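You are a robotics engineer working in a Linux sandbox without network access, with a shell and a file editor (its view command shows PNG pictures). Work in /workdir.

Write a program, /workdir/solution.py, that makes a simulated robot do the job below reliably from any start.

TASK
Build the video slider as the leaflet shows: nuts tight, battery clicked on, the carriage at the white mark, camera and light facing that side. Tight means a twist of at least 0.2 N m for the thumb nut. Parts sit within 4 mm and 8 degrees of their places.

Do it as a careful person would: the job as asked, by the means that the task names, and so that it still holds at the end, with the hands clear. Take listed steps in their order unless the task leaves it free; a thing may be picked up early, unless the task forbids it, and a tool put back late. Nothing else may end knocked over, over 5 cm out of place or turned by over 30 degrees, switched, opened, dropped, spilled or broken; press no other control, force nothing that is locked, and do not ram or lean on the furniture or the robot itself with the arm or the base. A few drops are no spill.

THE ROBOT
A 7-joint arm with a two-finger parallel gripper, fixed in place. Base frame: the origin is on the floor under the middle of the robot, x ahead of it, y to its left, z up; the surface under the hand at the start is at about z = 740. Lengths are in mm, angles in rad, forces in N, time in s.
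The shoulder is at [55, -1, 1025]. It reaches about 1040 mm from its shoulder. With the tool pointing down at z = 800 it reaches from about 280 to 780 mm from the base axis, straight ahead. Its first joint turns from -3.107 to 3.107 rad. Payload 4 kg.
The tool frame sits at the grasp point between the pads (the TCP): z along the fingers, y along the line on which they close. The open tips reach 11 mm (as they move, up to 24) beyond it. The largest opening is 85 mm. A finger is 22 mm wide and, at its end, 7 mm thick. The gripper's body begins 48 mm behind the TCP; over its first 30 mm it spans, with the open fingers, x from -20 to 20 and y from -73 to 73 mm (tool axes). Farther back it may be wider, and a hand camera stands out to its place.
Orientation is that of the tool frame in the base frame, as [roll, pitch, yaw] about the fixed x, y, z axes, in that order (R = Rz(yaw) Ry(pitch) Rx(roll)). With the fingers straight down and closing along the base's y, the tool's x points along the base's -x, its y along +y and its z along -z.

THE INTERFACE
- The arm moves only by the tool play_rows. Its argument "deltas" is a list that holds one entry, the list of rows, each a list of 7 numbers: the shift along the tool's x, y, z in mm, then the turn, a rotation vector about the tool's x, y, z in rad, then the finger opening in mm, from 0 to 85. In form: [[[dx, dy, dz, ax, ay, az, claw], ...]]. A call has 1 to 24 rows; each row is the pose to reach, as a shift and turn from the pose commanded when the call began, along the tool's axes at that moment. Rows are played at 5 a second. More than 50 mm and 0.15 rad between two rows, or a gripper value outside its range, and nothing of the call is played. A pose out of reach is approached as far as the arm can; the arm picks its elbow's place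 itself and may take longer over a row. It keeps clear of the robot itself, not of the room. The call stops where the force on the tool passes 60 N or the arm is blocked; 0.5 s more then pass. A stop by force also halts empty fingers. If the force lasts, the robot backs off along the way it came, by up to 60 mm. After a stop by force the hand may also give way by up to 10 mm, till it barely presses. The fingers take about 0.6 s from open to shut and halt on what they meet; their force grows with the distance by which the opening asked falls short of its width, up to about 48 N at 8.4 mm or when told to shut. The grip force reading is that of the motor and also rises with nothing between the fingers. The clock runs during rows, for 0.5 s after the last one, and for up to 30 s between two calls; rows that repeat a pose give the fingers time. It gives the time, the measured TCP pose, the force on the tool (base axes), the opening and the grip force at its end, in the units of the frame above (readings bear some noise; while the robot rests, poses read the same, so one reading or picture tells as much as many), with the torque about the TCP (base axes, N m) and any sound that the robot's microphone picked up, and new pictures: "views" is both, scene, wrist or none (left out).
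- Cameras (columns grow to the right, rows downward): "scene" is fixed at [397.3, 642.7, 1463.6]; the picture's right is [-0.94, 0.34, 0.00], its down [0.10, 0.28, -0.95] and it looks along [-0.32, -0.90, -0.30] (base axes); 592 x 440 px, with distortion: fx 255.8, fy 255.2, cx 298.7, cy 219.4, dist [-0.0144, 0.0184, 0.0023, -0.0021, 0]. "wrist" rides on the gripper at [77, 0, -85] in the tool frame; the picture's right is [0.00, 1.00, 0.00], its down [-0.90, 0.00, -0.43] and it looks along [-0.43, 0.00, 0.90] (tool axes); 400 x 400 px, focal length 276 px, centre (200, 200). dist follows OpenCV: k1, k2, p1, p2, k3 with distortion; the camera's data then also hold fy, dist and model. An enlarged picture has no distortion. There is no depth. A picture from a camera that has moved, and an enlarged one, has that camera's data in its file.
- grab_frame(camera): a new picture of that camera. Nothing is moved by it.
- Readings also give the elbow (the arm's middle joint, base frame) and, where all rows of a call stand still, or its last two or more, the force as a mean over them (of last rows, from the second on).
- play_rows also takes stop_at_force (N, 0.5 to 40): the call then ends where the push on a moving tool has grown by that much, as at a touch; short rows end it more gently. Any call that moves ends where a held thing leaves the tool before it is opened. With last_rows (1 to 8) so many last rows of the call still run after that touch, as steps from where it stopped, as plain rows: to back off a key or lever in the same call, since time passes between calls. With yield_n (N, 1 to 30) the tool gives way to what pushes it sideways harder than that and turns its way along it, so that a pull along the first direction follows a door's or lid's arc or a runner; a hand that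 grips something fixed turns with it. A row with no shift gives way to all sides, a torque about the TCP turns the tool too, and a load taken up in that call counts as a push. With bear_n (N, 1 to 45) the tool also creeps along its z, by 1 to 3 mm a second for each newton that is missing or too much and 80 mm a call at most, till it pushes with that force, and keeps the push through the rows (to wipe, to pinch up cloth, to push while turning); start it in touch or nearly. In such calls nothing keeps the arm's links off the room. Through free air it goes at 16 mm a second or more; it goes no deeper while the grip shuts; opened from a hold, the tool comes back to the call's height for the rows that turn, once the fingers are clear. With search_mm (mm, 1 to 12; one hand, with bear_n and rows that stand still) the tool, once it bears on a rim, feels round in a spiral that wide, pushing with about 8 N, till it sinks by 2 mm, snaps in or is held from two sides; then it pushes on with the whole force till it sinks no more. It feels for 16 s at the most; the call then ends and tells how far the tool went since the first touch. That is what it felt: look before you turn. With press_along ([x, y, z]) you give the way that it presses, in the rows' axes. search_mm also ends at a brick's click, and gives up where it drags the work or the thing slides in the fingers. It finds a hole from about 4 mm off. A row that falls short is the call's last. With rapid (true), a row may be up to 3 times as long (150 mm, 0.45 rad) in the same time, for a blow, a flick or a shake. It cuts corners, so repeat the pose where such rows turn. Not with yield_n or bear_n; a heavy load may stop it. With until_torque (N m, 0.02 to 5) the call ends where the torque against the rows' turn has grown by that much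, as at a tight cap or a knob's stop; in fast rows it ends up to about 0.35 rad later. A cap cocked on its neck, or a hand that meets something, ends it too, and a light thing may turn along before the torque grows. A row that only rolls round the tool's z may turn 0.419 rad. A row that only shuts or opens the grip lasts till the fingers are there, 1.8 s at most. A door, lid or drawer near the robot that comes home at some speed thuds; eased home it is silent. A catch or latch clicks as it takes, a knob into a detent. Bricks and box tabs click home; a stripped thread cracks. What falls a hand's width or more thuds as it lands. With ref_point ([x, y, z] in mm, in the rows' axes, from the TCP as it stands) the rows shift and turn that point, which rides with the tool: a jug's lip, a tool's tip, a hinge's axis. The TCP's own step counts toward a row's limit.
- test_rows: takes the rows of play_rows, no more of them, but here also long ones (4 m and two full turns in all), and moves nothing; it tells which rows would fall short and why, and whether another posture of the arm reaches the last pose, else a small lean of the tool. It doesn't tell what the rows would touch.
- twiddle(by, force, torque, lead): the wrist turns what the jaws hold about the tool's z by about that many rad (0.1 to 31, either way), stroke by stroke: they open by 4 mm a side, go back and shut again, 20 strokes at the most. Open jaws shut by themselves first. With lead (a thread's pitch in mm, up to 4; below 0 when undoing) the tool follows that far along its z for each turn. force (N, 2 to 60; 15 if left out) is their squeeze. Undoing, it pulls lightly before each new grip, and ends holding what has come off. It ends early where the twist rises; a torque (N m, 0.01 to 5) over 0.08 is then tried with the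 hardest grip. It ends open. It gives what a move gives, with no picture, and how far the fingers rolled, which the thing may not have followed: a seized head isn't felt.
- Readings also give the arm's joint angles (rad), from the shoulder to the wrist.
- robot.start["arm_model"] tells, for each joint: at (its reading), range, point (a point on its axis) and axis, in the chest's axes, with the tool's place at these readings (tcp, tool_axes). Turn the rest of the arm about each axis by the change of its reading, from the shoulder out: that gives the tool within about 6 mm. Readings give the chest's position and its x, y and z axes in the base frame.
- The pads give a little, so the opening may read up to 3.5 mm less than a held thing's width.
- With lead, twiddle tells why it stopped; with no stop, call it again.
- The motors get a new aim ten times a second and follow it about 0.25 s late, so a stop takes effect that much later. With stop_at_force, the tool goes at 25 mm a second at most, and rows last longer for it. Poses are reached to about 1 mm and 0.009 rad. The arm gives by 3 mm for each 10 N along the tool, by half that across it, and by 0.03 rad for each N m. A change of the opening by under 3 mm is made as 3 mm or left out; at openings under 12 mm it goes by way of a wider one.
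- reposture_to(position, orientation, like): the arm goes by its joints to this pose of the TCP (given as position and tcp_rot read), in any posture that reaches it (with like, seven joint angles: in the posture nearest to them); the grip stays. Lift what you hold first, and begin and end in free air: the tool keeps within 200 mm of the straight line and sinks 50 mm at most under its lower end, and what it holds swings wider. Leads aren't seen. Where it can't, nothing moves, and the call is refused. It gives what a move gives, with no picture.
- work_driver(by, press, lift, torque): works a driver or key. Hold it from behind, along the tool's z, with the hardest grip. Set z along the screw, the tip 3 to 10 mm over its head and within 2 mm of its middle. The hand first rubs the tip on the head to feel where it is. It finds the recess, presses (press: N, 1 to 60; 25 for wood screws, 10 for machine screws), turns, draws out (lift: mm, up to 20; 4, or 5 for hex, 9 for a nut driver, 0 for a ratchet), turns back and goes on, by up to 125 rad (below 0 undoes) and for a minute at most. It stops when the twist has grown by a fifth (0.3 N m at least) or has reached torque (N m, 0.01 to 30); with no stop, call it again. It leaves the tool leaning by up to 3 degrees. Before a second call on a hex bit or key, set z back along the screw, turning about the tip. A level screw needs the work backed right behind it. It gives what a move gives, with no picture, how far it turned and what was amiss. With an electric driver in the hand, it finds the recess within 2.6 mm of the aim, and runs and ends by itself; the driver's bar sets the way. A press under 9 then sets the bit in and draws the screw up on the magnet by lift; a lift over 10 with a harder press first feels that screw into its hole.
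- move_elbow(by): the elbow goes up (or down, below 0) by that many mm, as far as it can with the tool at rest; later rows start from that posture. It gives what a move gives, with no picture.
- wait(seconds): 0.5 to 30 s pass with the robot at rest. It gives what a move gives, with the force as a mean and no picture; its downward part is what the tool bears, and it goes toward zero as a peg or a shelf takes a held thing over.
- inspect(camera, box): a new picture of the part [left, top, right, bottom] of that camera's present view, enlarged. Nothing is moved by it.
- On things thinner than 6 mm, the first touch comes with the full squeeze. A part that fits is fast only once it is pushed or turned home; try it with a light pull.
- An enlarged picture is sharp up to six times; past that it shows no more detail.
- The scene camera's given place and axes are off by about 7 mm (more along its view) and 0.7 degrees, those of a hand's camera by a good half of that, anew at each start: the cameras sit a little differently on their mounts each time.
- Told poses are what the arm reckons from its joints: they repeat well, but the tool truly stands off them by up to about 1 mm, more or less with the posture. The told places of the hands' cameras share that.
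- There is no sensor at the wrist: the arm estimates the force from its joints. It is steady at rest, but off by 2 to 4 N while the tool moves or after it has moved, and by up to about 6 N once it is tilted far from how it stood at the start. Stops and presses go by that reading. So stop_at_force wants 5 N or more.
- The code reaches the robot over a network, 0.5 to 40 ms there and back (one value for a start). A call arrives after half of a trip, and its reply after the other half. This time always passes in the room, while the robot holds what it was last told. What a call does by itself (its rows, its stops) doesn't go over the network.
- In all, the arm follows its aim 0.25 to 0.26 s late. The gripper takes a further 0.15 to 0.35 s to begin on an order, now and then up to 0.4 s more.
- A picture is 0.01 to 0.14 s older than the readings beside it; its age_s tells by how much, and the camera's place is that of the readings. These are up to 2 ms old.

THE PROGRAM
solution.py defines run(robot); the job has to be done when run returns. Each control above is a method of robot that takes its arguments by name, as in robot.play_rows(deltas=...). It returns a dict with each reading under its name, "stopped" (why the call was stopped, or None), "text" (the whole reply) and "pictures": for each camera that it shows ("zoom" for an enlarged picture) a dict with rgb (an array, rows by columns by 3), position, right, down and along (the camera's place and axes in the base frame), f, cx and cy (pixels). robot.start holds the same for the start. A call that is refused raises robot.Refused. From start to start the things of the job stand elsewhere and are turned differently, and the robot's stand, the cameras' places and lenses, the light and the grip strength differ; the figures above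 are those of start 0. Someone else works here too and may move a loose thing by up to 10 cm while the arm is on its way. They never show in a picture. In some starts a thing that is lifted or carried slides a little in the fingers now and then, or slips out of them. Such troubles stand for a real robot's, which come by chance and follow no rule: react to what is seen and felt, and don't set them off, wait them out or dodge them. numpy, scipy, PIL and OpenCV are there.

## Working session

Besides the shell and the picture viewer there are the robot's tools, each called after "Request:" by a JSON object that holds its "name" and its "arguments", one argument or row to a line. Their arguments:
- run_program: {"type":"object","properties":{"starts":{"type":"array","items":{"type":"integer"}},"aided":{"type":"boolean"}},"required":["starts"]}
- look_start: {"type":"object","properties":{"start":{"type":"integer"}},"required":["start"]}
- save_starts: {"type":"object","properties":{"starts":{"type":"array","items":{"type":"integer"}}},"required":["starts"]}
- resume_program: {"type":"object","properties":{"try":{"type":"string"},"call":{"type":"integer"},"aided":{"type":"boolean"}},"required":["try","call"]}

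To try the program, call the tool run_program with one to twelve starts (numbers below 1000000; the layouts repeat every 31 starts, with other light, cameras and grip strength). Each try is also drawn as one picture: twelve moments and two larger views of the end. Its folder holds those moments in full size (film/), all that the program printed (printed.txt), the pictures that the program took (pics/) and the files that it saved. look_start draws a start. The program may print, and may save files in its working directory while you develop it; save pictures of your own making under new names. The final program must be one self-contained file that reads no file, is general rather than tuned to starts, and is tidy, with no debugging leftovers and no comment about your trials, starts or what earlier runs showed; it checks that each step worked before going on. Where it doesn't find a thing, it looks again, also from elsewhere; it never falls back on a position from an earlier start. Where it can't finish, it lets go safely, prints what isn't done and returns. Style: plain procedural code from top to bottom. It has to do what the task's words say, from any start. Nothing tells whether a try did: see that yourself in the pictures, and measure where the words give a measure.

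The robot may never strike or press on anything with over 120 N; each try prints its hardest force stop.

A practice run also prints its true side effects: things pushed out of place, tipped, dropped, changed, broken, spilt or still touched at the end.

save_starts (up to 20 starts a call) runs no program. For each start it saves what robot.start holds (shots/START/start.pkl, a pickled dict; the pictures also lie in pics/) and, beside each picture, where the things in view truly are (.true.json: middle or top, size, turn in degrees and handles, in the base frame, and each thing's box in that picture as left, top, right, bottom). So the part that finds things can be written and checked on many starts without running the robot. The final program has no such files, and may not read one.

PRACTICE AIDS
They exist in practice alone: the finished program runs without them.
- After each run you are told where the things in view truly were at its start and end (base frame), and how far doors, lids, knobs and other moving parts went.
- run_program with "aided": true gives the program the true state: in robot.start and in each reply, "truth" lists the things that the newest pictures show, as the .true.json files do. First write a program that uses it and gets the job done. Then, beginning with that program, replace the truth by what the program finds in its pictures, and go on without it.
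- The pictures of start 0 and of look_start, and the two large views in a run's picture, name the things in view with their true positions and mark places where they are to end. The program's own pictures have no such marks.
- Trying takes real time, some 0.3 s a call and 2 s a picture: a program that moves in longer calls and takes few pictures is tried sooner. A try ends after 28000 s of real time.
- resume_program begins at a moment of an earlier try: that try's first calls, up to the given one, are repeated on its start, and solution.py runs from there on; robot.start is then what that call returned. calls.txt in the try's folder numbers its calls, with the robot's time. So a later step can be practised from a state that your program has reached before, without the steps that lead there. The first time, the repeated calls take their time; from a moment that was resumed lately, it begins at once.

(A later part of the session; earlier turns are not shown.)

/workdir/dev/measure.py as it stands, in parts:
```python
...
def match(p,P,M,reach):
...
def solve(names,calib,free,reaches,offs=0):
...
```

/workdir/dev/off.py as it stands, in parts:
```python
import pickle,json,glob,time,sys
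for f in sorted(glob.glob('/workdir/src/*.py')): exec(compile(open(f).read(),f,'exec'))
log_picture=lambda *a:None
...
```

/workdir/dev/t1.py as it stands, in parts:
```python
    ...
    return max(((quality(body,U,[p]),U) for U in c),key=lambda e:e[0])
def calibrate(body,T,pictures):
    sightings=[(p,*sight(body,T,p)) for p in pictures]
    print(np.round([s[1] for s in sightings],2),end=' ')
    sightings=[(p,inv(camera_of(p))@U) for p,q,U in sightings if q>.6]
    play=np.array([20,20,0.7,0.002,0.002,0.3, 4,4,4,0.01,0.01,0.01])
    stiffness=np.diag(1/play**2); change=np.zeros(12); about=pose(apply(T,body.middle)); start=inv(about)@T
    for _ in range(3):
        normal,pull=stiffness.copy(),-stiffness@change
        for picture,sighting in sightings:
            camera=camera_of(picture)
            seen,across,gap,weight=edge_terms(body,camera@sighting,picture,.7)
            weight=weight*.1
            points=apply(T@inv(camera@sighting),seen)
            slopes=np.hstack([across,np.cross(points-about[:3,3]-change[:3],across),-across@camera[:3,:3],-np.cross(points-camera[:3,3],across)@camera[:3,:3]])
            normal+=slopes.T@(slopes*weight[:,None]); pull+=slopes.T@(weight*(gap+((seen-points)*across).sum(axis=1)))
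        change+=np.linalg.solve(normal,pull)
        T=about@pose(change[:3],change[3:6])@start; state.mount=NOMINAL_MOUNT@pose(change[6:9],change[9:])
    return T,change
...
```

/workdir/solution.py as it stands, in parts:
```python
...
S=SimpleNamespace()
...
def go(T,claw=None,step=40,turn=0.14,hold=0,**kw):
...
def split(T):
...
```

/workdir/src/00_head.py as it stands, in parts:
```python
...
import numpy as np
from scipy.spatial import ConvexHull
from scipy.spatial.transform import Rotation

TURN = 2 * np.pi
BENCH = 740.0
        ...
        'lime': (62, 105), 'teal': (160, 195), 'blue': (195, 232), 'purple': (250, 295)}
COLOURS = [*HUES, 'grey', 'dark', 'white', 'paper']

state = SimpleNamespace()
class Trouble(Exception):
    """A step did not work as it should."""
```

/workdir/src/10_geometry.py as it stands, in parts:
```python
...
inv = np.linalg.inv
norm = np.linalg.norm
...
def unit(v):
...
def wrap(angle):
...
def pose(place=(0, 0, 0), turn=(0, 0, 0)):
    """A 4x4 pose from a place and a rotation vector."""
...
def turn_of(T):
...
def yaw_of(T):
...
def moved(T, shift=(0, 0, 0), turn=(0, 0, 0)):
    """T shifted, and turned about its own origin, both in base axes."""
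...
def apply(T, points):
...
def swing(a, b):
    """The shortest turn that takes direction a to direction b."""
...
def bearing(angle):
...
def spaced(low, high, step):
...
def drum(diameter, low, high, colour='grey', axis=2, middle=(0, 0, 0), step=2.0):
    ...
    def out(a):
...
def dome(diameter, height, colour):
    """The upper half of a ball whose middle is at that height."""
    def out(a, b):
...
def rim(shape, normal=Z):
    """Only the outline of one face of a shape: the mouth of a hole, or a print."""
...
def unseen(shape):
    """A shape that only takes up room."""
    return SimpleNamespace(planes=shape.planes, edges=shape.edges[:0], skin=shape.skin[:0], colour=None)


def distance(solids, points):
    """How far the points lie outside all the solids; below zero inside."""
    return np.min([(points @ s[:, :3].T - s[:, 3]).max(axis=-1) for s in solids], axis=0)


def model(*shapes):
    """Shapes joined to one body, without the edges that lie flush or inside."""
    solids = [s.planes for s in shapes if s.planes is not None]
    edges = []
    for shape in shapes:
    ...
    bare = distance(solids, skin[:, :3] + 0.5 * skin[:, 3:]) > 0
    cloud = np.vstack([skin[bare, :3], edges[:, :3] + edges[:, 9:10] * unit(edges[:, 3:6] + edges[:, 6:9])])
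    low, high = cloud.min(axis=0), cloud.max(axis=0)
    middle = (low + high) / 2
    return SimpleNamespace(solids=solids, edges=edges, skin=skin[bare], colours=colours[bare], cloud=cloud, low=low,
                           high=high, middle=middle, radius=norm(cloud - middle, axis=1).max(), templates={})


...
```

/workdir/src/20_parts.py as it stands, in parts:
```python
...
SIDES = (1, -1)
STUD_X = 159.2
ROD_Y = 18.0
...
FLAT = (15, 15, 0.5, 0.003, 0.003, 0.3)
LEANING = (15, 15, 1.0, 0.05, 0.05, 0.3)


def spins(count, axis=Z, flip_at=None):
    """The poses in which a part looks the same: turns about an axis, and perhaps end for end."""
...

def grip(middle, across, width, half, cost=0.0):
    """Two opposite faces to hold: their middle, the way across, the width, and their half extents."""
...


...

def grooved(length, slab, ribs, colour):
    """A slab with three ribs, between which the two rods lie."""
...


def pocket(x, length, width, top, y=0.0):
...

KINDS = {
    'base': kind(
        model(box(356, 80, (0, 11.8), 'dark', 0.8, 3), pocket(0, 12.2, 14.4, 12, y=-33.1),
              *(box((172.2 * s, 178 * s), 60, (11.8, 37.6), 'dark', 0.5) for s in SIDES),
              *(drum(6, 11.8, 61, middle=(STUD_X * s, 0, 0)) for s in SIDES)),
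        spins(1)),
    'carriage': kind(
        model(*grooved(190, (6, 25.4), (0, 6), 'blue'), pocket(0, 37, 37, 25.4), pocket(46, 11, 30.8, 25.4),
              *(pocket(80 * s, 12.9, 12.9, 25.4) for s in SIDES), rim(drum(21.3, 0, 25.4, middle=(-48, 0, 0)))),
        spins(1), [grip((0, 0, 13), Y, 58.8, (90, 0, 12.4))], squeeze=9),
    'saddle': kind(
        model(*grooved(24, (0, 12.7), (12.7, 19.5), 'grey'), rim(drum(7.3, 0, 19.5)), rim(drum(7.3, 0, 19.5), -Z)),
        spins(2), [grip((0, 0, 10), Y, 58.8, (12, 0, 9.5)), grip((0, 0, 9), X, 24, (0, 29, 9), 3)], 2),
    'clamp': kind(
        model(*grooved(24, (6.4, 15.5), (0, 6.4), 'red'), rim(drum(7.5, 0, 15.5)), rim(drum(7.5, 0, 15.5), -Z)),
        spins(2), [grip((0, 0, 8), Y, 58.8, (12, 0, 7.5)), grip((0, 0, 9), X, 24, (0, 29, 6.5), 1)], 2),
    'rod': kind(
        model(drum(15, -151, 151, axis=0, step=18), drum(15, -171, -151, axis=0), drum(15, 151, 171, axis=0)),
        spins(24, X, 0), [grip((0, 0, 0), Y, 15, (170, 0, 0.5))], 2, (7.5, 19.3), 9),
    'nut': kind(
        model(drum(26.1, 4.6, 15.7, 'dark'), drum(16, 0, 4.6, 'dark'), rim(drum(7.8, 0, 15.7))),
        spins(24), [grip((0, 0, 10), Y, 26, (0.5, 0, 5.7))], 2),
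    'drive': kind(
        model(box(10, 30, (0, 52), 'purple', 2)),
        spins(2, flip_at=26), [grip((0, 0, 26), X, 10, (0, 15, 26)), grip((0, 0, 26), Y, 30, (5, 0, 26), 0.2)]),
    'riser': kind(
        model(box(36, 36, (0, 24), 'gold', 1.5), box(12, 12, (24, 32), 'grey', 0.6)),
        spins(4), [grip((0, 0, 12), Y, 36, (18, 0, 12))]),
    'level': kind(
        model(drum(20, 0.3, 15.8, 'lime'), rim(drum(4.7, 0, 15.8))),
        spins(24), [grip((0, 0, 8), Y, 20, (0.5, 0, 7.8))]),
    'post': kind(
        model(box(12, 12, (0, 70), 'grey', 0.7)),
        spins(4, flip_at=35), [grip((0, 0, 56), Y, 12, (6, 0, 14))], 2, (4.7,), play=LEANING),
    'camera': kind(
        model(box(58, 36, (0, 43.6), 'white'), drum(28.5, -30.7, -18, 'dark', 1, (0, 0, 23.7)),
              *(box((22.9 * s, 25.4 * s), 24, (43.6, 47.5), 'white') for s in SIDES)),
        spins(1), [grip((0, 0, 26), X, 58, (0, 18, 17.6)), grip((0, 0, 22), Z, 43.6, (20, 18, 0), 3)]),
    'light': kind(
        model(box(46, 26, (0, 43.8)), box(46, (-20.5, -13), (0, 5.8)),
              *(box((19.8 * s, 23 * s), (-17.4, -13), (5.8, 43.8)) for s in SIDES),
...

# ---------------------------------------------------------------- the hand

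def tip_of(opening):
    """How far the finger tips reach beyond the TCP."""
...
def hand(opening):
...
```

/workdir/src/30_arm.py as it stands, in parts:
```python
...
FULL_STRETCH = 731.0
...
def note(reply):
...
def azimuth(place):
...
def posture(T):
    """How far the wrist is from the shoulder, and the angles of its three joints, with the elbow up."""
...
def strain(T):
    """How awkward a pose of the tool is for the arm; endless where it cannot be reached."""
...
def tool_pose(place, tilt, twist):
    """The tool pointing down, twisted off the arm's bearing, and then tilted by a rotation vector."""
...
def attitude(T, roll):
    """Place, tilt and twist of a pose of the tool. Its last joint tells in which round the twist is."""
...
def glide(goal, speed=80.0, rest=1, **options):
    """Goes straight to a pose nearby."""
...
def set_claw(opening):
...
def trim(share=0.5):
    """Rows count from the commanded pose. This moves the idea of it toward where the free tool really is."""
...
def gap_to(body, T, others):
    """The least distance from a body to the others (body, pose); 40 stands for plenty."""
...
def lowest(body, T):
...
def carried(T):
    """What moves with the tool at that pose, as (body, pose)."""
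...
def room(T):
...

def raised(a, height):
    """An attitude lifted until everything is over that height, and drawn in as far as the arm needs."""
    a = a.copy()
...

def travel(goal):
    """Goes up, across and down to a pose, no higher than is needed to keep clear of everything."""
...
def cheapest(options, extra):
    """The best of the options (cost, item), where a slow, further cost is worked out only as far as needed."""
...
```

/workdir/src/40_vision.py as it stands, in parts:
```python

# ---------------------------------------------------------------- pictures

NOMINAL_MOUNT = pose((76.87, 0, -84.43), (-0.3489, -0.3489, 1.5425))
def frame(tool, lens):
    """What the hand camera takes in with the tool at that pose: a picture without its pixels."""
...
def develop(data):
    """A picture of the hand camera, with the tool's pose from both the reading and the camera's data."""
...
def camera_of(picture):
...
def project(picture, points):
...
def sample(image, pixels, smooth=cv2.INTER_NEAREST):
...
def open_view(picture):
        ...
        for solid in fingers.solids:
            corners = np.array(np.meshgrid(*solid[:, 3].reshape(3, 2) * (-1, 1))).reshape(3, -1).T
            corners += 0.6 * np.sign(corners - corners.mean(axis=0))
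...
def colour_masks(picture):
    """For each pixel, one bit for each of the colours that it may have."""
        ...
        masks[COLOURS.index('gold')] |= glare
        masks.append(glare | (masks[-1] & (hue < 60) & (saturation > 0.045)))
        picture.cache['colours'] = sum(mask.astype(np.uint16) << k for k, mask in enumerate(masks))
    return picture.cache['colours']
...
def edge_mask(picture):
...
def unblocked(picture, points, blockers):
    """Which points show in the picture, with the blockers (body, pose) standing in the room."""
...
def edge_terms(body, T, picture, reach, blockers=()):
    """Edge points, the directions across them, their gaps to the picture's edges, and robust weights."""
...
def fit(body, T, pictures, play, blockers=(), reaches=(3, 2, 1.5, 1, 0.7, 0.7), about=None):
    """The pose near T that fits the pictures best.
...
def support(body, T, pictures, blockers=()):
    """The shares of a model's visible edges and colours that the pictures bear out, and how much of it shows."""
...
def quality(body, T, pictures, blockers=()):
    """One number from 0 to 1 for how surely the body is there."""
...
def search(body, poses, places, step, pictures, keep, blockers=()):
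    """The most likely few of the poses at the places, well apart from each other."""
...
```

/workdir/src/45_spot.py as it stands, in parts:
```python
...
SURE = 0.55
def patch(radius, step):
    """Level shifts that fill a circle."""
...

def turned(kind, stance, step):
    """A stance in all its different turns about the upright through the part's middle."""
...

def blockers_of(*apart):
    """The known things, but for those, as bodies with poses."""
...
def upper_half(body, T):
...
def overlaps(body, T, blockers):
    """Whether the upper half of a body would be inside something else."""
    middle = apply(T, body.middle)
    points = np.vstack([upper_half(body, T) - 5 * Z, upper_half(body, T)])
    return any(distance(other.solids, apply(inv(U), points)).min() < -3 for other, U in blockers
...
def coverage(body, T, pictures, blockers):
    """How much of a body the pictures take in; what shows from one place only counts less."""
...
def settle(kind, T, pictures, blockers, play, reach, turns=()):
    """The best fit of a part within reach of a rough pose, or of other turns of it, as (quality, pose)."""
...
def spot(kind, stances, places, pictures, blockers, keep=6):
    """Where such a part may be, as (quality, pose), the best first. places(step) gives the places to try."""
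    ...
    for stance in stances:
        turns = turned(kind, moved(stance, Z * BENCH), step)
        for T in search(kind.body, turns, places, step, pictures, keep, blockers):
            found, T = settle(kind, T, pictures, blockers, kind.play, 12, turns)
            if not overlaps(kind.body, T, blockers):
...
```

View /workdir/tmp/b.png

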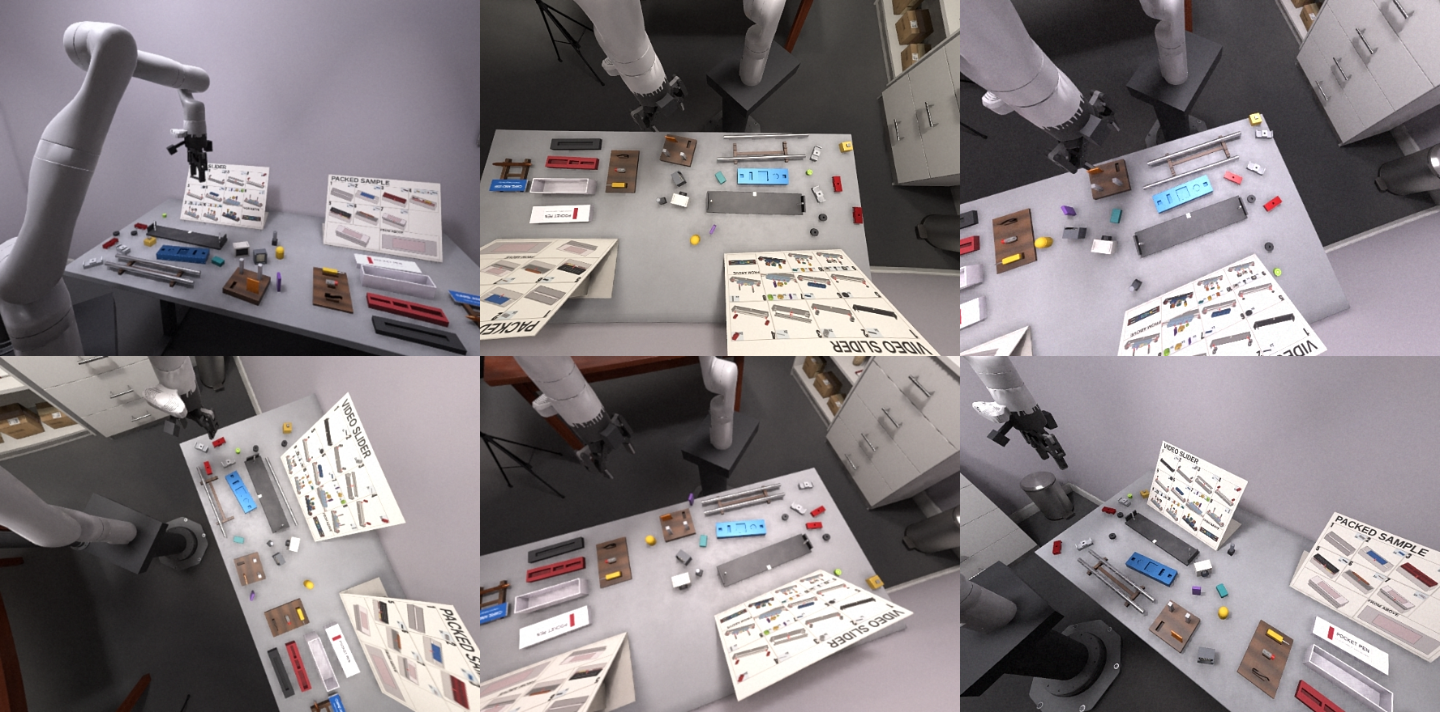

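```bash
cd /workdir
python3 - <<'E'
s=open('/workdir/src/20_parts.py').read()
a=s.index('def grip('); b=s.index('def grooved')
s=s[:a]+'''def grip(height, across, width, depths, cost=0.0):
    """Two opposite faces to hold at that height, and how far beyond it the finger tips may go."""
    return SimpleNamespace(middle=height * Z, across=across, width=width, depths=depths, cost=cost)


def kind(body, alike, grips=(), count=1, heights=(0.0,), squeeze=9.0, lean=0.0, play=FLAT):
    """The heights are those over the bench at which the origin of a loose, upright one may be."""
    return SimpleNamespace(body=body, alike=alike, grips=grips, count=count, squeeze=squeeze, play=play,
                           stances=[pose(Z * (BENCH + height), X * lean) for height in heights])


'''+s[b:]
a=s.index('KINDS = {'); b=s.index('# ---------------------------------------------------------------- the hand')
s=s[:a]+'''KINDS = {
    'carriage': kind(
        model(*grooved(190, (6, 25.4), (0, 6), 'blue'), pocket(0, 37, 37, 25.4), pocket(46, 11, 30.8, 25.4),
              *(pocket(80 * s, 12.9, 12.9, 25.4) for s in SIDES), rim(drum(21.3, 0, 25.4, middle=(-48, 0, 0)))),
        spins(1), [grip(14, Y, 58.8, (8, 4, 0))]),
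    'base': kind(
        model(box(356, 80, (0, 11.8), 'dark', 0.8, 3), pocket(0, 12.2, 14.4, 12, y=-33.1),
              *(box((172.2 * s, 178 * s), 60, (11.8, 37.6), 'dark', 0.5) for s in SIDES),
              *(drum(6, 11.8, 60.5, middle=(STUD_X * s, 0, 0)) for s in SIDES)),
        spins(1)),
    'leaflet': kind(
        model(box(420, (0, 150), (-2, 0), 'white', 0, 6), unseen(box(420, (0, 297), (-150, -2), step=50)),
              unseen(box(420, (150, 297), (-2, 0), step=50))),
        spins(2, Y), heights=(2.0,), lean=1.05, play=LEANING),
    'stand': kind(
        model(box(120, 110, (0, 19.6), 'wood', step=3), pocket(-35.5, 12, 32.3, 19.6, y=-30)), spins(1)),
    'rod': kind(
        model(drum(15, -151, 151, axis=0, step=18), drum(15, -171, -151, axis=0), drum(15, 151, 171, axis=0)),
        spins(24, X, 0), [grip(0, Y, 15, (5.5, 4, 2.5))], 2, (7.5, 19.3)),
    'windscreen': kind(
        model(drum(32, 0, 29, 'yellow'), dome(31.6, 28, 'yellow')),
        spins(24), [grip(19, Y, 32, (9, 5, 1))], squeeze=2.5),
    'riser': kind(
        model(box(36, 36, (0, 24), 'gold', 1.5), box(12, 12, (24, 32), 'grey', 0.6)),
        spins(4), [grip(16, Y, 36, (6, 3, 0))]),
    'drive': kind(
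        model(box(10, 30, (0, 52), 'purple', 2)),
        spins(2, flip_at=26), [grip(38, Y, 30, (10, 5, 2, -2)), grip(38, X, 10, (10, 5, 0), 0.1)]),
    'battery': kind(
        model(box(44, 26, (0, 18), 'teal', 2.3)),
        spins(2, flip_at=9), [grip(10, Y, 26, (6, 3, 0)), grip(11, X, 44, (5, 3, 0), 1), grip(9, Z, 18, (6, 0), 2)]),
    'level': kind(
        model(drum(20, 0.3, 15.8, 'lime'), rim(drum(4.7, 0, 15.8))),
        spins(24), [grip(11, Y, 20, (4, 2, 0.5)), grip(8, Z, 15.5, (4, 1), 2)]),
    'clamp': kind(
        model(*grooved(24, (6.4, 15.5), (0, 6.4), 'red'), rim(drum(7.5, 0, 15.5)), rim(drum(7.5, 0, 15.5), -Z)),
        spins(2), [grip(9.5, Y, 58.8, (6, 3, 0.5)), grip(9.5, X, 24, (6, 3, 0.5), 1)], 2),
    'camera': kind(
        model(box(58, 36, (0, 43.6), 'white'), drum(28.5, -30.7, -18, 'dark', 1, (0, 0, 23.7)),
              *(box((22.9 * s, 25.4 * s), 24, (43.6, 47.5), 'white') for s in SIDES)),
        spins(1), [grip(28, X, 58, (14, 8, 2)), grip(22, Z, 43.6, (4, -2), 3)]),
    'light': kind(
        model(box(46, 26, (0, 43.8)), box(46, (-20.5, -13), (0, 5.8)),
              *(box((19.8 * s, 23 * s), (-17.4, -13), (5.8, 43.8)) for s in SIDES),
              *(box((16.1 * s, 23 * s), (-20.5, -17.4), (5.8, 43.8)) for s in SIDES)),
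        spins(1), [grip(28, X, 46, (14, 8, 2)), grip(28, Y, 26, (12, 6), 0.6), grip(22, Z, 43.8, (4, -2), 3)]),
    'saddle': kind(
        model(*grooved(24, (0, 12.7), (12.7, 19.5), 'grey'), rim(drum(7.3, 0, 19.5)), rim(drum(7.3, 0, 19.5), -Z)),
        spins(2), [grip(11, Y, 58.8, (7, 4, 1)), grip(10, X, 24, (6, 3, 0), 3)], 2),
    'microphone': kind(
        model(box(22, 22, (0, 21.8), 'dark'), drum(16, 21.8, 58.3), rim(drum(13, 0, 59.8))),
        spins(4), [grip(44, Y, 16, (14, 8, 2))]),
    'nut': kind(
        model(drum(26.1, 4.6, 15.7, 'dark'), drum(16, 0, 4.6, 'dark'), rim(drum(7.8, 0, 15.7))),
        spins(24), [grip(10, Y, 26, (6, 4, 1))], 2),
    'post': kind(
        model(box(12, 12, (0, 70), 'grey', 0.7)),
        spins(4, flip_at=35), [grip(56, Y, 12, (12, 6, 2, -2))], 2, (4.7, 0.0), play=LEANING),
    'filter': kind(
        model(box(38.6, 3.2, (0, 52), 'orange', 0.5)),
        spins(2, flip_at=26), [grip(46, Y, 3.2, (6, 4, 2))], heights=(6.0,), play=LEANING),
}


'''+s[b:]
s=s.replace("LEANING = (15, 15, 1.0, 0.05, 0.05, 0.3)\n","LEANING = (15, 15, 1.0, 0.05, 0.05, 0.3)\nLOOSE = (15, 15, 4.0, 0.15, 0.15, 0.3)\n")
open('/workdir/src/20_parts.py','w').write(s)
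s=open('/workdir/src/10_geometry.py').read()
s=s.replace("""    cloud = np.vstack([skin[bare, :3], edges[:, :3] + edges[:, 9:10] * unit(edges[:, 3:6] + edges[:, 6:9])])
    low, high = cloud.min(axis=0), cloud.max(axis=0)
    middle = (low + high) / 2
""","""    cloud = np.vstack([skin[bare, :3], edges[:, :3] + edges[:, 9:10] * unit(edges[:, 3:6] + edges[:, 6:9])])
    middle = (cloud.min(axis=0) + cloud.max(axis=0)) / 2
    bulk = np.vstack([cloud] + [corners_of(s.planes) for s in shapes if not len(s.edges)])
    low, high = bulk.min(axis=0), bulk.max(axis=0)
""").replace("radius=norm(cloud - middle, axis=1).max()","radius=norm(bulk - middle, axis=1).max()")
s=s.replace('''def distance(solids''','''def corners_of(planes):
    """The corners of a box."""
    return np.array(np.meshgrid(*planes[:, 3].reshape(3, 2) * (-1, 1))).reshape(3, -1).T


def distance(solids''').replace('"""A shape that only takes up room."""','"""A box that only takes up room."""')
open('/workdir/src/10_geometry.py','w').write(s)
s=open('/workdir/src/40_vision.py').read()
s=s.replace("corners = np.array(np.meshgrid(*solid[:, 3].reshape(3, 2) * (-1, 1))).reshape(3, -1).T","corners = corners_of(solid)")
s=s.replace("        masks.append(glare | (masks[-1] & (hue < 60) & (saturation > 0.045)))\n","")
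open('/workdir/src/40_vision.py','w').write(s)
s=open('/workdir/src/00_head.py').read()
s=s.replace(", 'paper']","]").replace("from scipy.spatial import ConvexHull\n","")
open('/workdir/src/00_head.py','w').write(s)
s=open('/workdir/src/45_spot.py').read()
s=s.replace("points = np.vstack([upper_half(body, T) - 5 * Z, upper_half(body, T)])","points = np.vstack([upper_half(body, T) + rise * Z for rise in (-12, -6, 0, 6)])")
s=s.replace("would be inside something else","would be inside something else, or just over or under it")
s=s.replace("turned(kind, moved(stance, Z * BENCH), step)","turned(kind, stance, step)")
s=s.replace("found, T = settle(kind, T, pictures, blockers, kind.play, 12, turns)","found, T = settle(kind, T, pictures, blockers, play_of(kind, T), 12, turns)")
s=s.replace('''def blockers_of(''','''def resting(kind, level=BENCH):
    """The different ways in which a part can lie on a level surface."""
    ups = []
    for up in (Z, X, Y, -X, -Y, -Z):
        steady = abs(up) @ (kind.body.high - kind.body.low) < 100
        if steady and not any(other @ S[:3, :3] @ up > 0.99 for other in ups for S in kind.alike):
            ups.append(up)
    return [pose(Z * (level - (kind.body.cloud @ up).min()), swing(up, Z) if up[2] > -1 else X * np.pi) for up in ups]


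def play_of(kind, T):
    """A part that stands as usual is known to be level and at its height."""
    usual = any(abs(T[2, 3] - S[2, 3]) < 2 and T[2, :3] @ S[2, :3] > 0.995 for S in kind.stances)
    return kind.play if usual else LOOSE


def blockers_of(''')
open('/workdir/src/45_spot.py','w').write(s)
E
cat > src/50_look.py <<'E'


# ---------------------------------------------------------------- looking

def viewfinder(tool):
    picture = frame(tool, state.lens)
    picture.load = apply(tool @ state.hold, state.held.body.cloud) if state.held else None
    return picture


def enlarged(left, top, side):
    box = [int(left), int(top), int(left) + int(side), int(top) + int(side)]
    return develop(state.robot.inspect(camera='wrist', box=box)['pictures']['zoom'])


def photograph(points=None, margin=0.0):
    """A picture of the hand camera; with points, enlarged until they and the margin just fill it."""
    if points is None:
        return develop(state.robot.grab_frame(camera='wrist')['pictures']['wrist'])
    view = frame(state.tool, state.lens)
    pixels = project(view, np.vstack([points + margin * s * axis for axis in (X, Y, Z) for s in SIDES]))
    low, high = np.clip([pixels.min(axis=0), pixels.max(axis=0)], 0, view.size)
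    side = int(np.clip((high - low).max() + 8, view.size / 5, view.size))
    return enlarged(*np.clip((low + high - side) / 2, 0, view.size - side), side)


def past_load(picture):
    """The same picture, with what the hand holds blanked out."""
    return SimpleNamespace(**{**vars(picture), 'load': viewfinder(picture.tool).load, 'cache': {}})


def aimed(target, side, span, twist):
    """The pose of the tool that shows the target clear of the fingers, from that side and distance."""
    T = tool_pose(target, swing(-Z, -side), twist) @ pose(turn=0.2 * Y)
    T[:3, 3] = target + side * span - T[:3, :3] @ state.mount[:3, 3]
    return T


def viewpoint(points, side, span, apart=()):
    """A free pose of the tool that shows the points, as nearly as may be from that side and distance."""
    target, others = points.mean(axis=0), blockers_of(state.held, *apart)
    points = points[::len(points) // 40 + 1]
    twist, inward = attitude(state.aim, state.roll)[6], -bearing(azimuth(target))
    options = []
    for lean in (0, 0.25, 0.5, 0.8, 1.2, -0.25):
        for stretch in (1, 1.35, 0.8):
            for other in (twist, *np.linspace(-2.4, 2.4, 13)):
                T = aimed(target, unit(side + lean * inward), span * stretch, other)
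                options.append((strain(T) + abs(lean) + 1.5 * abs(stretch - 1) + 0.1 * abs(other - twist), T))

    def drawbacks(T):
        seen = unblocked(viewfinder(T), points, others).mean()
        return 3 * (1 - seen) if room(T) > 25 and min(lowest(*item) for item in carried(T)) > BENCH + 80 else np.inf

    cost, T = cheapest(options, drawbacks)
    if T is None:
        raise Trouble('there is no place to look from')
    return T


def close_views(part, T, margin=25.0):
    """Pictures of a part at that pose from two sides; of a long one, at each of its ends."""
    points, pictures = part.body.cloud, []
    if part.body.radius > 150:
        regions = [(points[points[:, 0] * s > part.body.high[0] - 40], T[:3, 1]) for s in SIDES]
    else:
        regions = [(points, bearing(azimuth(T[:3, 3]) + TURN / 4))]
    for region, across in sorted(regions, key=lambda entry: norm(apply(T, entry[0][0]) - state.tool[:3, 3])):
        region = apply(T, region)
        span = 175 + 1.3 * norm(region - region.mean(axis=0), axis=1).max()
        nearer = np.sign((state.tool[:3, 3] - region.mean(axis=0)) @ across + 1e-6)
        for s in (nearer, -nearer):
            travel(viewpoint(region, unit(Z + 0.4 * s * across), span, [part]))
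            pictures.append(past_load(photograph(region, margin)))
    return pictures


def wide_views():
    """The whole view, and its two halves beyond the fingers enlarged."""
    size = len(state.lens['rgb'])
    return [past_load(p) for p in (photograph(), enlarged(0, 0, 0.6 * size), enlarged(0.4 * size, 0, 0.6 * size))]


def look_around(place):
    """Pictures of the bench about a place, from three sides."""
    points, pictures = place * (1, 1, 0) + Z * BENCH + patch(120, 60), []
    for angle in azimuth(place) + np.array([1.2, np.pi, -1.2]):
        travel(viewpoint(points, unit(Z + 0.3 * bearing(angle)), 380, state.things))
        pictures += wide_views()
    return pictures


def sweep(twist):
    """Pictures of all the bench that the arm can reach."""
    pictures = []
    start = np.sign(wrap(azimuth(state.tool[:3, 3]) - state.ahead) + 1e-6)
    for k, angle in enumerate(state.ahead + start * np.linspace(1.05, -1.05, 15)):
        radius, lean = ((740, 0.27), (470, 0.0))[k % 2]
        place = state.shoulder * (1, 1, 0) + radius * bearing(angle) + Z * BENCH
        travel(aimed(place, unit(Z - lean * bearing(angle)), 420, twist))
        pictures += wide_views()
    return pictures


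def whole_bench(step):
    places = patch(980, step)
    wanted = (norm(places, axis=1) > 200) & (places @ bearing(state.ahead) > 0.25 * norm(places, axis=1))
    return places[wanted] + state.shoulder * (1, 1, 0)


def near(place, radius):
    return lambda step: place * (1, 1, 0) + patch(radius, step)


# ---------------------------------------------------------------- finding

def thing(name, T=None):
    """A thing in the room. Once it is built in, it has a host and a seat in the host's frame."""
    return SimpleNamespace(name=name, kind=KINDS[name], body=KINDS[name].body, T=T, host=None, seat=None)


def shift(part, T):
    """Notes a new pose of a part, and takes along what is built onto it."""
    for other in state.things:
        if other.host is part:
            shift(other, T @ inv(part.T) @ other.T)
    part.T = T


def examine(part, guess):
    """Looks closely whether the part is about there, and notes its pose if so."""
    kind, others = part.kind, blockers_of(part, state.held)
    pictures = close_views(part, guess)
    stances = [moved(guess, Z * (S[2, 3] - guess[2, 3])) for S in kind.stances]
    results = []
    for T in [guess] if play_of(kind, guess) is LOOSE else stances:
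        turns = turned(kind, T, 3.5) if part.body.radius < 150 else ()
        results.append(settle(kind, T, pictures, others, play_of(kind, T), 14, turns))
    found, T = max(results, key=first)
    log_fit('examine', part, found, T, pictures, others, [r[0] for r in results])
    if found < SURE or overlaps(part.body, T, others) and play_of(kind, T) is not LOOSE:
        return False
    shift(part, T)
    return True


def guesses(part):
    """Where a part may be: where it was, then near there, then anywhere on the bench."""
    def spotted(stances, places, pictures):
        found = spot(part.kind, stances, places, pictures, blockers_of(part, state.held))
        log('spotted', part.name, [(round(q, 2), T[:3, 3].round()) for q, T in found[:4]])
        return [T for q, T in found[:3] if q > 0.33]

    tumbled = resting(part.kind)
    if part.T is not None:
        yield part.T
        place = apply(part.T, part.body.middle)
        pictures = look_around(place)
        yield from spotted(part.kind.stances + tumbled[1:], near(place, 170), pictures)
    for twist in (TURN / 4, -TURN / 4):
        pictures = sweep(twist)
        yield from spotted(part.kind.stances, whole_bench, pictures)
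        yield from spotted(tumbled[1:], whole_bench, pictures)


def locate(part):
    if not any(examine(part, guess) for guess in guesses(part)):
        raise Trouble(f'the {part.name} cannot be found')


def calibrate(carriage):
    """Finds how the hand camera sits on its mount, and its colour cast, from views of the carriage."""
    body, T = carriage.body, carriage.T
    middle, sightings, greys = apply(T, body.middle), [], []
    way = 1 if state.roll > 0 else -1
    for twist, span, angle, slant in ((2.3, 300, 0, 0), (1.4, 280, 2.6, 0.4), (0.5, 380, 0.6, 0.3),
                                      (-0.4, 280, 2.8, 0.35), (-1.3, 300, -0.7, 0.35), (-2.2, 280, 3.8, 0.3)):
        poses = [aimed(middle, unit(Z + share * slant * bearing(azimuth(middle) + way * angle)), span, way * twist)
                 for share in (1, 0.5, 0)]
        travel(next((U for U in poses if strain(U) < 2), poses[-1]))
        picture = photograph(apply(T, body.cloud), 20)
        found, U = settle(carriage.kind, T, [picture], (), (15, 15, 10, 0.03, 0.03, 0.2), 24)
        log_fit('calibrate', carriage, found, U, [picture], ())
        if found > SURE:
            sightings.append((picture, inv(camera_of(picture)) @ U))
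        pixels = picture.smooth[::5, ::5].reshape(-1, 3)
        greys.append(pixels[(pixels.min(axis=1) > np.maximum(0.7 * pixels.max(axis=1), 60)) & (pixels.max(axis=1) < 240)])
    if len(sightings) < 4:
        return False
    stiffness = np.diag(1 / np.square([20, 20, 0.3, 0.002, 0.002, 0.3, 4, 4, 6, 0.01, 0.01, 0.01]))
    change = np.zeros(12)
    for _ in range(3):
        normal, pull = stiffness.copy(), -stiffness @ change
        for picture, sighting in sightings:
            camera = camera_of(picture)
            seen, across, gap, weight = edge_terms(body, camera @ sighting, picture, 0.7)
            points = apply(T @ inv(camera @ sighting), seen)
            slopes = np.hstack([across, np.cross(points - middle - change[:3], across), -across @ camera[:3, :3],
                                -np.cross(points - camera[:3, 3], across) @ camera[:3, :3]])
            normal += slopes.T @ (slopes * weight[:, None])
            pull += slopes.T @ (weight * (gap + ((seen - points) * across).sum(axis=1)))
        change += np.linalg.solve(normal, pull)
        T = pose(middle + change[:3], change[3:6]) @ pose(-middle) @ carriage.T
        state.mount = NOMINAL_MOUNT @ pose(change[6:9], change[9:])
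    carriage.T = T
    state.cast = np.median(np.sqrt(3) * unit(np.vstack(greys)), axis=0).astype(np.float32)
    log('mount', change[6:9], change[9:] * 1000, 'cast', state.cast)
    return True


def find_carriage():
    """Looks round for the blue carriage, which is easy to tell even before the camera is calibrated."""
    kind, first_look = KINDS['carriage'], azimuth(state.tool[:3, 3])
    for angle in first_look + np.array([0, 0.5, -0.5, 1, -1, 0.25, -0.25, 0.75, -0.75, 1.5, -1.5]):
        place = state.shoulder * (1, 1, 0) + 500 * bearing(angle) + Z * BENCH
        travel(aimed(place, Z, 440, np.clip(state.roll, -2.3, 2.3)))
        pictures = [photograph()]
        turns = turned(kind, kind.stances[0], 7)
        for T in search(kind.body, turns, near(place, 280)(7), 7, pictures, 2):
            found, T = settle(kind, T, pictures, (), (20, 20, 10, 0.03, 0.03, 0.3), 16, turns)
            carriage = thing('carriage', pose((*T[:2, 3], BENCH), Z * yaw_of(T)))
            log_fit('first', carriage, found, T, pictures, ())
            if found > SURE and coverage(kind.body, T, pictures, ()) > 0.9 and calibrate(carriage):
                return carriage
    raise Trouble('the carriage cannot be found')


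def survey():
    """Finds all the things of the job."""
    state.things.append(find_carriage())
    state.ahead = azimuth(state.things[0].T[:3, 3])
    state.overview = sweep(np.copysign(TURN / 4, state.roll))
    homes = {'leaflet': ('base', 330), 'post': ('stand', 80), 'filter': ('stand', 80)}
    for name, kind in list(KINDS.items())[1:]:
        home, radius = homes.get(name, (None, 0))
        regions = [near(t.T[:3, 3], radius) for t in state.things if t.name == home and t.T is not None]
        for _ in range(kind.count):
            part = thing(name)
            for places in regions + [whole_bench]:
                found = spot(kind, kind.stances, places, state.overview, blockers_of(), 8)
                log('survey', name, [(round(q, 2), T[:3, 3].round()) for q, T in found[:3]])
                if found and found[0][0] > 0.48:
                    part.T = found[0][1]
                    break
            state.things.append(part)
E
cat > src/60_handle.py <<'E'


# ---------------------------------------------------------------- choosing a grip

def ways_to_hold(kind):
    """Poses of the tool in a part's frame, as (cost, grip, pose)."""
    for g in kind.grips:
        for angle in np.arange(24) * TURN / 24:
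            z = np.cos(angle) * np.roll(g.across, 1) + np.sin(angle) * np.roll(g.across, 2)
            for y in (g.across, -g.across):
                for rank, depth in enumerate(g.depths):
                    T = pose(g.middle + z * (depth - tip_of(g.width)))
                    T[:3, :3] = np.column_stack([np.cross(y, z), y, z])
                    yield g.cost + 0.3 * rank, g, T


def crowding(T, width, opening, others):
    """How tight it is for the hand to open and shut at that pose; endless where it would touch."""
    cost = 0.0
    for shape in (hand(width), hand(opening)):
        for body, least, wanted in ((shape.pads, 1.0, 3.5), (shape.rest, 2.0, 9.0)):
            gap = min(gap_to(body, T, others), lowest(body, T) - BENCH)
            cost += np.inf if gap < least else 0.6 * (max(wanted - gap, 0) / (wanted - least)) ** 2
    return cost


def clutter(places, pictures):
    """For places on the bench, how far the pictures agree that something unknown lies there."""
    votes, views, others = np.zeros(len(places)), np.full(len(places), 0.3), blockers_of(state.held)
    for picture in pictures:
        seen, pixels = unblocked(picture, places, others), project(picture, places)
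        tinted = sample(colour_masks(picture), pixels) >> COLOURS.index('grey') & 1 == 0
        votes += seen & (tinted | (sample(edge_mask(picture), pixels) > 0))
        views += seen
    return votes / views


def plan_grip(part, targets, steepest, pictures=()):
    """The best way to take a part from where it lies to one of the target poses, or None."""
    others = blockers_of(part)
    sources = np.array([part.T @ S for S in part.kind.alike])

    def ends(poses, hold, limit):
        tools = poses @ hold
        tilts = np.arccos(np.clip(-tools[:, 2, 2], -1, 1))
        return [(max(strain(T), strain(moved(T, 25 * Z))) + 1.5 * tilt ** 2 + 6 * T[2, 1] ** 2, U)
                for U, T, tilt in zip(poses, tools, tilts) if tilt < limit and abs(T[2, 1]) < 0.55]

    def taking(T, g, spare):
        tips = apply(T, hand(g.width + spare).pads.cloud) * (1, 1, 0) + Z * BENCH
        snug = distance(hand(g.width).rest.solids, apply(inv(T) @ part.T, part.body.cloud)).min() < -0.5
        return np.inf if snug else crowding(T, g.width, g.width + spare, others) + 2 * clutter(tips, pictures).mean()

    def tightness(way):
        g, hold = way.grip, way.hold
        cost, way.target = cheapest(way.puts, lambda U: crowding(U @ hold, g.width, g.width + 7, others))
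        if cost == np.inf:
            return cost
        takes = [(c + extra, (U, spare)) for c, U in way.takes for spare, extra in ((15, 0), (8, 0.4))]
        more, way.take = cheapest(takes, lambda take: taking(take[0] @ hold, g, take[1]))
        return cost + more - way.ease

    options = []
    for cost, g, hold in ways_to_hold(part.kind):
        puts = ends(np.array(targets), hold, steepest)
        takes = ends(sources, hold, 1.15) if puts else []
        if takes:
            ease = min(takes, key=first)[0] + min(puts, key=first)[0]
            options.append((cost + ease, SimpleNamespace(grip=g, hold=hold, takes=takes, puts=puts, ease=ease)))
    cost, way = cheapest(options, tightness)
    log_plan(part, cost, way)
    return way


# ---------------------------------------------------------------- taking a part

def refit(part, play, points, margin):
    """Checks a part in one new picture of the points, and notes its pose."""
    pictures, others = [past_load(photograph(points, margin))], blockers_of(part, state.held)
    T = fit(part.body, part.T, pictures, play, others)
    found = support(part.body, T, pictures, others)
    log_fit('refit', part, found.edges, T, pictures, others, found.shown, (inv(part.T) @ T)[:3, 3])
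    if found.shown > 0.1 and (found.edges < 0.35 or found.colours < 0.25):
        raise Trouble(f'the {part.name} is no longer where it was')
    shift(part, T)


def squared(hold, g):
    """A part's pose in the tool frame, once the pads have centred it and lie flat on it."""
    middle, across = apply(hold, g.middle), hold[:3, :3] @ g.across
    return pose(middle * (1, 0, 1), swing(across, Y * np.sign(across[1]))) @ pose(-middle) @ hold


def check_grip():
    if state.opening < state.held.width - 4.5 or state.opening < 0.6:
        raise Trouble(f'the {state.held.name} has slipped out')


def take(part, way):
    g, (source, spare) = way.grip, way.take
    shift(part, source)
    rise = apply(source, part.body.cloud)[:, 2].max() + 9 - lowest(hand(g.width + spare).pads, source @ way.hold)
    set_claw(g.width + spare)
    travel(within_reach(moved(source @ way.hold, rise * Z)))
    steady = (1.0, 1.0, 0.2, 0.002, 0.002, 0.02) if part.body.radius < 150 else (0.1, 0.1, 0.1, 1e-4, 1e-4, 1e-4)
    refit(part, steady, apply(part.T, part.body.cloud), 8)
    if glide(part.T @ way.hold, stop_at_force=9)['stopped']:
        glide(moved(state.aim, rise * Z))
        raise Trouble(f'the fingers met something at the {part.name}')
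    trim()
    set_claw(g.width - part.kind.squeeze)
    log('grip', part.name, 'opening', state.opening, 'width', g.width)
    if not g.width - 4.5 < state.opening < g.width + 2 or state.opening < 0.6:
        set_claw(g.width + spare)
        glide(moved(state.aim, rise * Z))
        raise Trouble(f'the fingers missed the {part.name}')
    state.held, state.hold, part.width, part.grip = part, squared(inv(state.tool) @ part.T, g), g.width, g
    measure_hold(photograph(apply(part.T, part.body.cloud), 6))
    glide(within_reach(moved(state.aim, 24 * Z)), 40, 0)
    check_grip()


def measure_hold(picture):
    """Notes how the part sits in the fingers. It may have slid or swung between the pads."""
    part, about = state.held, picture.tool @ pose(apply(state.hold, state.held.grip.middle))
    others = blockers_of(part)
    T = fit(part.body, picture.tool @ state.hold, [picture], (0.3, 0.2, 0.3, 0.004, 0.008, 0.004), others,
            (1.5, 1, 0.7, 0.5, 0.5), about)
    found = quality(part.body, T, [picture], others)
    U = fit(part.body, T, [picture], (4, 0.3, 4, 0.006, 0.15, 0.006), others, (6, 4, 3, 2, 1.5, 1, 0.7, 0.5), about)
    slid = quality(part.body, U, [picture], others)
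    log_hold(picture, found, T, slid, U)
    state.hold = inv(picture.tool) @ (U if slid > found + 0.1 else T)
    return max(found, slid)


# ---------------------------------------------------------------- setting a part down

def over(target, height):
    """The pose of the tool that holds the part that high over its target."""
    return moved(target, height * Z) @ inv(state.hold)


def height_over(target):
    return (state.tool @ state.hold)[2, 3] - target[2, 3]


def let_go(spare=7.0):
    part = state.held
    part.T, state.held = state.tool @ state.hold, None
    set_claw(max(part.width + spare, 12))
    rise = apply(part.T, part.body.cloud)[:, 2].max() + 10 - lowest(hand(state.opening).pads, state.tool)
    glide(within_reach(moved(state.aim, rise * Z)), 50, 0)


def sight_seat(host, seat, entry):
    """Measures the held part and its host in the same picture."""
    part, mouth = state.held, apply(host.T @ seat, entry * Z)
    about = apply(host.T, host.body.cloud)
    about = about[norm(about - mouth, axis=1) < 55]
    picture = photograph(np.vstack([about, apply(state.tool @ state.hold, part.body.cloud)]), 4)
    measure_hold(picture)
    others = blockers_of(host, part) + [(part.body, picture.tool @ state.hold)]
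    T = fit(host.body, host.T, [picture], (1.0, 1.0, 0.3, 0.002, 0.002, 0.004), others, about=pose(mouth))
    found = support(host.body, T, [picture], others)
    log_fit('host', host, found.edges, T, [picture], others, found.shown, apply(T @ inv(host.T), mouth) - mouth)
    if found.edges < 0.35:
        return False
    shift(host, T)
    return True


def lower(target, entry):
    """Lowers the held part into its seat. Where it lands on the rim, it is lifted and tried a little aside."""
    aside = [0 * X] + [radius * bearing(angle) for radius, count in ((0.8, 6), (1.6, 12))
                       for angle in spaced(0, TURN, TURN / count)]
    for offset in aside:
        goal = moved(target, offset)
        glide(over(goal, entry + 2.5), 50, 2)
        trim()
        log_miss('above', goal)
        reply = glide(over(goal, -3.5), 35, stop_at_force=7)
        log_miss('landed', goal, reply)
        check_grip()
        if height_over(target) < max(entry - 2, 1.5):
            return
        glide(moved(state.aim, 4 * Z), 30, 0)
    raise Trouble(f'the {state.held.name} does not go in')


def set_in(host, seat, entry):
    for _ in range(3):
        travel(within_reach(over(host.T @ seat, entry + 18)))
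        check_grip()
        if sight_seat(host, seat, entry):
            return lower(host.T @ seat, entry)
        locate(host)
    raise Trouble(f'the {host.name} does not show clearly')
E
python3 - <<'E'
s=open('/workdir/src/30_arm.py').read()
a=s.index('def raised'); b=s.index('def travel')
s=s[:a]+'''def within_reach(T):
    """The pose, drawn in as far as the arm needs."""
    while posture(T).stretch > FULL_STRETCH + 2 and norm((T[:3, 3] - state.shoulder)[:2]) > 300:
        T = moved(T, -bearing(azimuth(T[:3, 3])))
    return T


def raised(a, height):
    """An attitude lifted until the hand and its load are over that height."""
    T = tool_pose(a[:3], a[3:6], a[6])
    T = moved(T, Z * max(0, height - min(lowest(*item) for item in carried(T))))
    return attitude(within_reach(T), a[6])


'''+s[b:]
open('/workdir/src/30_arm.py','w').write(s)
E
cat > src/70_job.py <<'E'


# ---------------------------------------------------------------- the job

def step(name, host, place, entry):
    """A part, the step or thing that it goes onto, its seat there, and how far over the seat they first meet."""
    return SimpleNamespace(name=name, host=host, seat=pose(place), entry=entry)


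STEPS = {
    'right saddle': step('saddle', 'base', (STUD_X, 0, 12), 48.5),
    'left saddle': step('saddle', 'base', (-STUD_X, 0, 12), 48.5),
    'back rod': step('rod', 'base', (0, ROD_Y, 32), 13.5),
    'front rod': step('rod', 'base', (0, -ROD_Y, 32), 13.5),
    'right clamp': step('clamp', 'base', (STUD_X, 0, 33.3), 27.2),
    'left clamp': step('clamp', 'base', (-STUD_X, 0, 33.3), 27.2),
}


def named(name):
    return [t for t in state.things if t.name == name]


def build_in(job, host):
    part = next(t for t in named(job.name) if t.host is None)
    locate(part)
    way = plan_grip(part, [host.T @ job.seat @ S for S in part.kind.alike], 0.6)
    seat = inv(host.T) @ way.target
    take(part, way)
    set_in(host, seat, job.entry)
    let_go()
    part.host, part.seat = host, seat
    log_truth(part)
    return part


def begin(robot):
    start = robot.start
    chest = np.array(start['chest position']), np.array(start['chest axes'])
    vars(state).update(robot=robot, lens=start['pictures']['wrist'], mount=NOMINAL_MOUNT, camera_gaps=[],
                       cast=np.ones(3, np.float32), things=[], built={}, held=None, hold=None, claw=85.0,
                       shoulder=chest[0] + np.array([*start['arm_model']['point'][0][:2], 0]) @ chest[1])
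    note(start)
    state.aim = state.tool


def run(robot):
    begin(robot)
    log_begin()
    if not state.things:
        survey()
        state.built['base'] = named('base')[0]
        log_mark('surveyed')
    locate(state.built['base'])
    for title, job in STEPS.items():
        if title not in state.built:
            log_mark(title)
            state.built[title] = build_in(job, state.built[job.host])
    log_mark('end')
E
cat > dev/logging.py <<'E'


# ======================= development only
import pickle, time, traceback, os
np.set_printoptions(suppress=True, precision=2, linewidth=220)
DEV = SimpleNamespace(calls=0, time=0.0, records=[], truth={}, last=None, t0=time.time(), n=0)


class Counting:
    def __init__(self, robot):
        self.robot, self.start, self.Refused = robot, robot.start, robot.Refused

    def __getattr__(self, name):
        def call(**kw):
            r = getattr(self.robot, name)(**kw)
            DEV.calls += 1
            DEV.time = r.get('time', DEV.time) or DEV.time
            DEV.last = r
            if r.get('truth'): DEV.truth = r['truth']
            if 'sound' in r['text'].lower() or 'hear' in r['text'].lower(): log('SOUND', [l for l in r['text'].split('\n') if 'sound' in l.lower() or 'hear' in l.lower()])
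            return r
        return call


def fmt(v):
    if isinstance(v, (float, np.floating)): return f'{v:.2f}'
    if isinstance(v, np.ndarray): return '[' + ' '.join(f'{x:.2f}'.rstrip('0').rstrip('.') for x in v.ravel()) + ']'
    if isinstance(v, (list, tuple)): return '(' + ' '.join(fmt(x) for x in v) + ')'
    return str(v)


def log(*a):
    with open('log.txt', 'a') as f: print(f'#{DEV.calls} {DEV.time:.0f}s', *[fmt(v) for v in a], file=f)


def log_stop(reply, options):
    if reply['stopped'] and not options: log('STOP', reply['stopped'], reply['text'])


def log_picture(p):
    p.call = DEV.calls


def brief(p):
    return {k: v for k, v in vars(p).items() if k not in ('smooth', 'cache')}


def name_of(body):
    return next(n for n, k in KINDS.items() if k.body is body)


def true_error(part, T):
    names = {'base': 'slider base', 'rod': 'slider rod', 'camera': 'mini camera'}
    m = apply(T, part.body.middle)
    e = [m - t['centre'] for t in DEV.truth if names.get(part.name, part.name) in t['name']]
    return min(e, key=norm) if e else ''


def log_fit(tag, part, found, T, pictures, others, *more, quiet=False):
    DEV.n += 1
    with open('fits.pkl', 'ab') as f:
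        pickle.dump(dict(n=DEV.n, tag=tag, name=part.name, q=found, T=T, before=part.T, pictures=[brief(p) for p in pictures], mount=state.mount,
                         cast=state.cast, others=[(name_of(b), U) for b, U in others]), f)
    if not quiet: log(f'fit{DEV.n}', tag, part.name, 'q', found, T[:3, 3].round(1), *more, true_error(part, T))


def log_hold(picture, found, T, slid, U):
    def d(V):
        H = inv(picture.tool) @ V; m = state.held.grip.middle
        return apply(H, m) - apply(state.hold, m), (turn_of(H @ inv(state.hold)) * 1000).round()
    log_fit('hold', state.held, found, U if slid > found + 0.1 else T, [picture], blockers_of(state.held), quiet=True)
    log(f'fit{DEV.n} hold', found, *d(T), '| loose', slid, *d(U))


def log_plan(part, cost, way):
    if way is None: return log('plan', part.name, 'none')
    A, B = way.take[0] @ way.hold, way.target @ way.hold
    log('plan', part.name, 'cost', cost, 'width', way.grip.width, 'spare', way.take[1], 'tcp', way.hold[:3, 3], 'tilt', np.arccos(min(1, -A[2, 2])), np.arccos(min(1, -B[2, 2])),
        'roll', posture(A).roll, posture(B).roll, 'stretch', round(posture(A).stretch), round(posture(B).stretch))


def log_miss(tag, goal, reply=None):
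    E = inv(goal) @ state.tool @ state.hold
    log(tag, E[:3, 3], (turn_of(E) * 1000).round(), 'F', DEV.last['wrist_force'], 'op', state.opening, (reply['stopped'] or '')[:60] if reply else '')


def log_truth(part):
    pass


def log_mark(tag):
    log('=====', tag, f'real {time.time() - DEV.t0:.0f} cpu {time.process_time():.0f}')
    index = {id(t): k for k, t in enumerate(state.things)}
    snap = dict(calls=DEV.calls, mount=state.mount, cast=state.cast, gaps=state.camera_gaps, ahead=state.ahead, claw=state.claw, aim=state.aim,
                things=[(t.name, t.T, index.get(id(t.host)), t.seat) for t in state.things], built={k: index[id(t)] for k, t in state.built.items()},
                extra={k: getattr(state, k) for k in ('bench',) if hasattr(state, k)})
    pickle.dump(snap, open(f'state_{DEV.calls}.pkl', 'wb'))


def log_begin():
    state.robot = Counting(state.robot)
    if RESUME:
        snap = pickle.loads(RESUME)
        DEV.calls = snap['calls']
        vars(state).update(mount=snap['mount'], cast=snap['cast'], camera_gaps=snap['gaps'], ahead=snap['ahead'], claw=snap['claw'], aim=snap['aim'], **snap['extra'])
        state.things = [thing(n, T) for n, T, _, _ in snap['things']]
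        for t, (_, _, h, seat) in zip(state.things, snap['things']):
            t.host, t.seat = None if h is None else state.things[h], seat
        state.built = {k: state.things[i] for k, i in snap['built'].items()}


plain_run = run


def run(robot):
    try:
        (experiment if 'experiment' in globals() else plain_run)(robot)
    except Exception:
        log('CRASH', traceback.format_exc())
        print('CRASH', traceback.format_exc()[-300:])
E
mv dev/logging.py dev/devlog.py
cat > dev/build.py <<'E'
"""build.py [final] [resume=runs/.../state_N.pkl] [exp=file]"""
import sys,glob,re,pickle
opt=dict(a.split('=') if '=' in a else (a,1) for a in sys.argv[1:])
s=''.join(open(f).read() for f in sorted(glob.glob('/workdir/src/*.py')))
if 'final' in opt:
    s=''.join(l for l in s.splitlines(True) if not re.match(r'\s*log(_\w+)?\(',l))
else:
    s+='\nRESUME = '+(repr(open(opt['resume'],'rb').read()) if 'resume' in opt else 'None')+'\n'+open('/workdir/dev/devlog.py').read()
    if 'exp' in opt: s+='\n'+open(opt['exp']).read()
compile(s,'solution.py','exec'); open('/workdir/solution.py','w').write(s); print(len(s.splitlines()),'lines')
E
python3 dev/build.py && python3 -c "import solution"; (for i in $(seq 1 40); do sleep 5; ps aux --sort=-%cpu | head -3 | cut -c1-150; done > tmp/ps.txt 2>&1 &)
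```

```text
1557 lines
```

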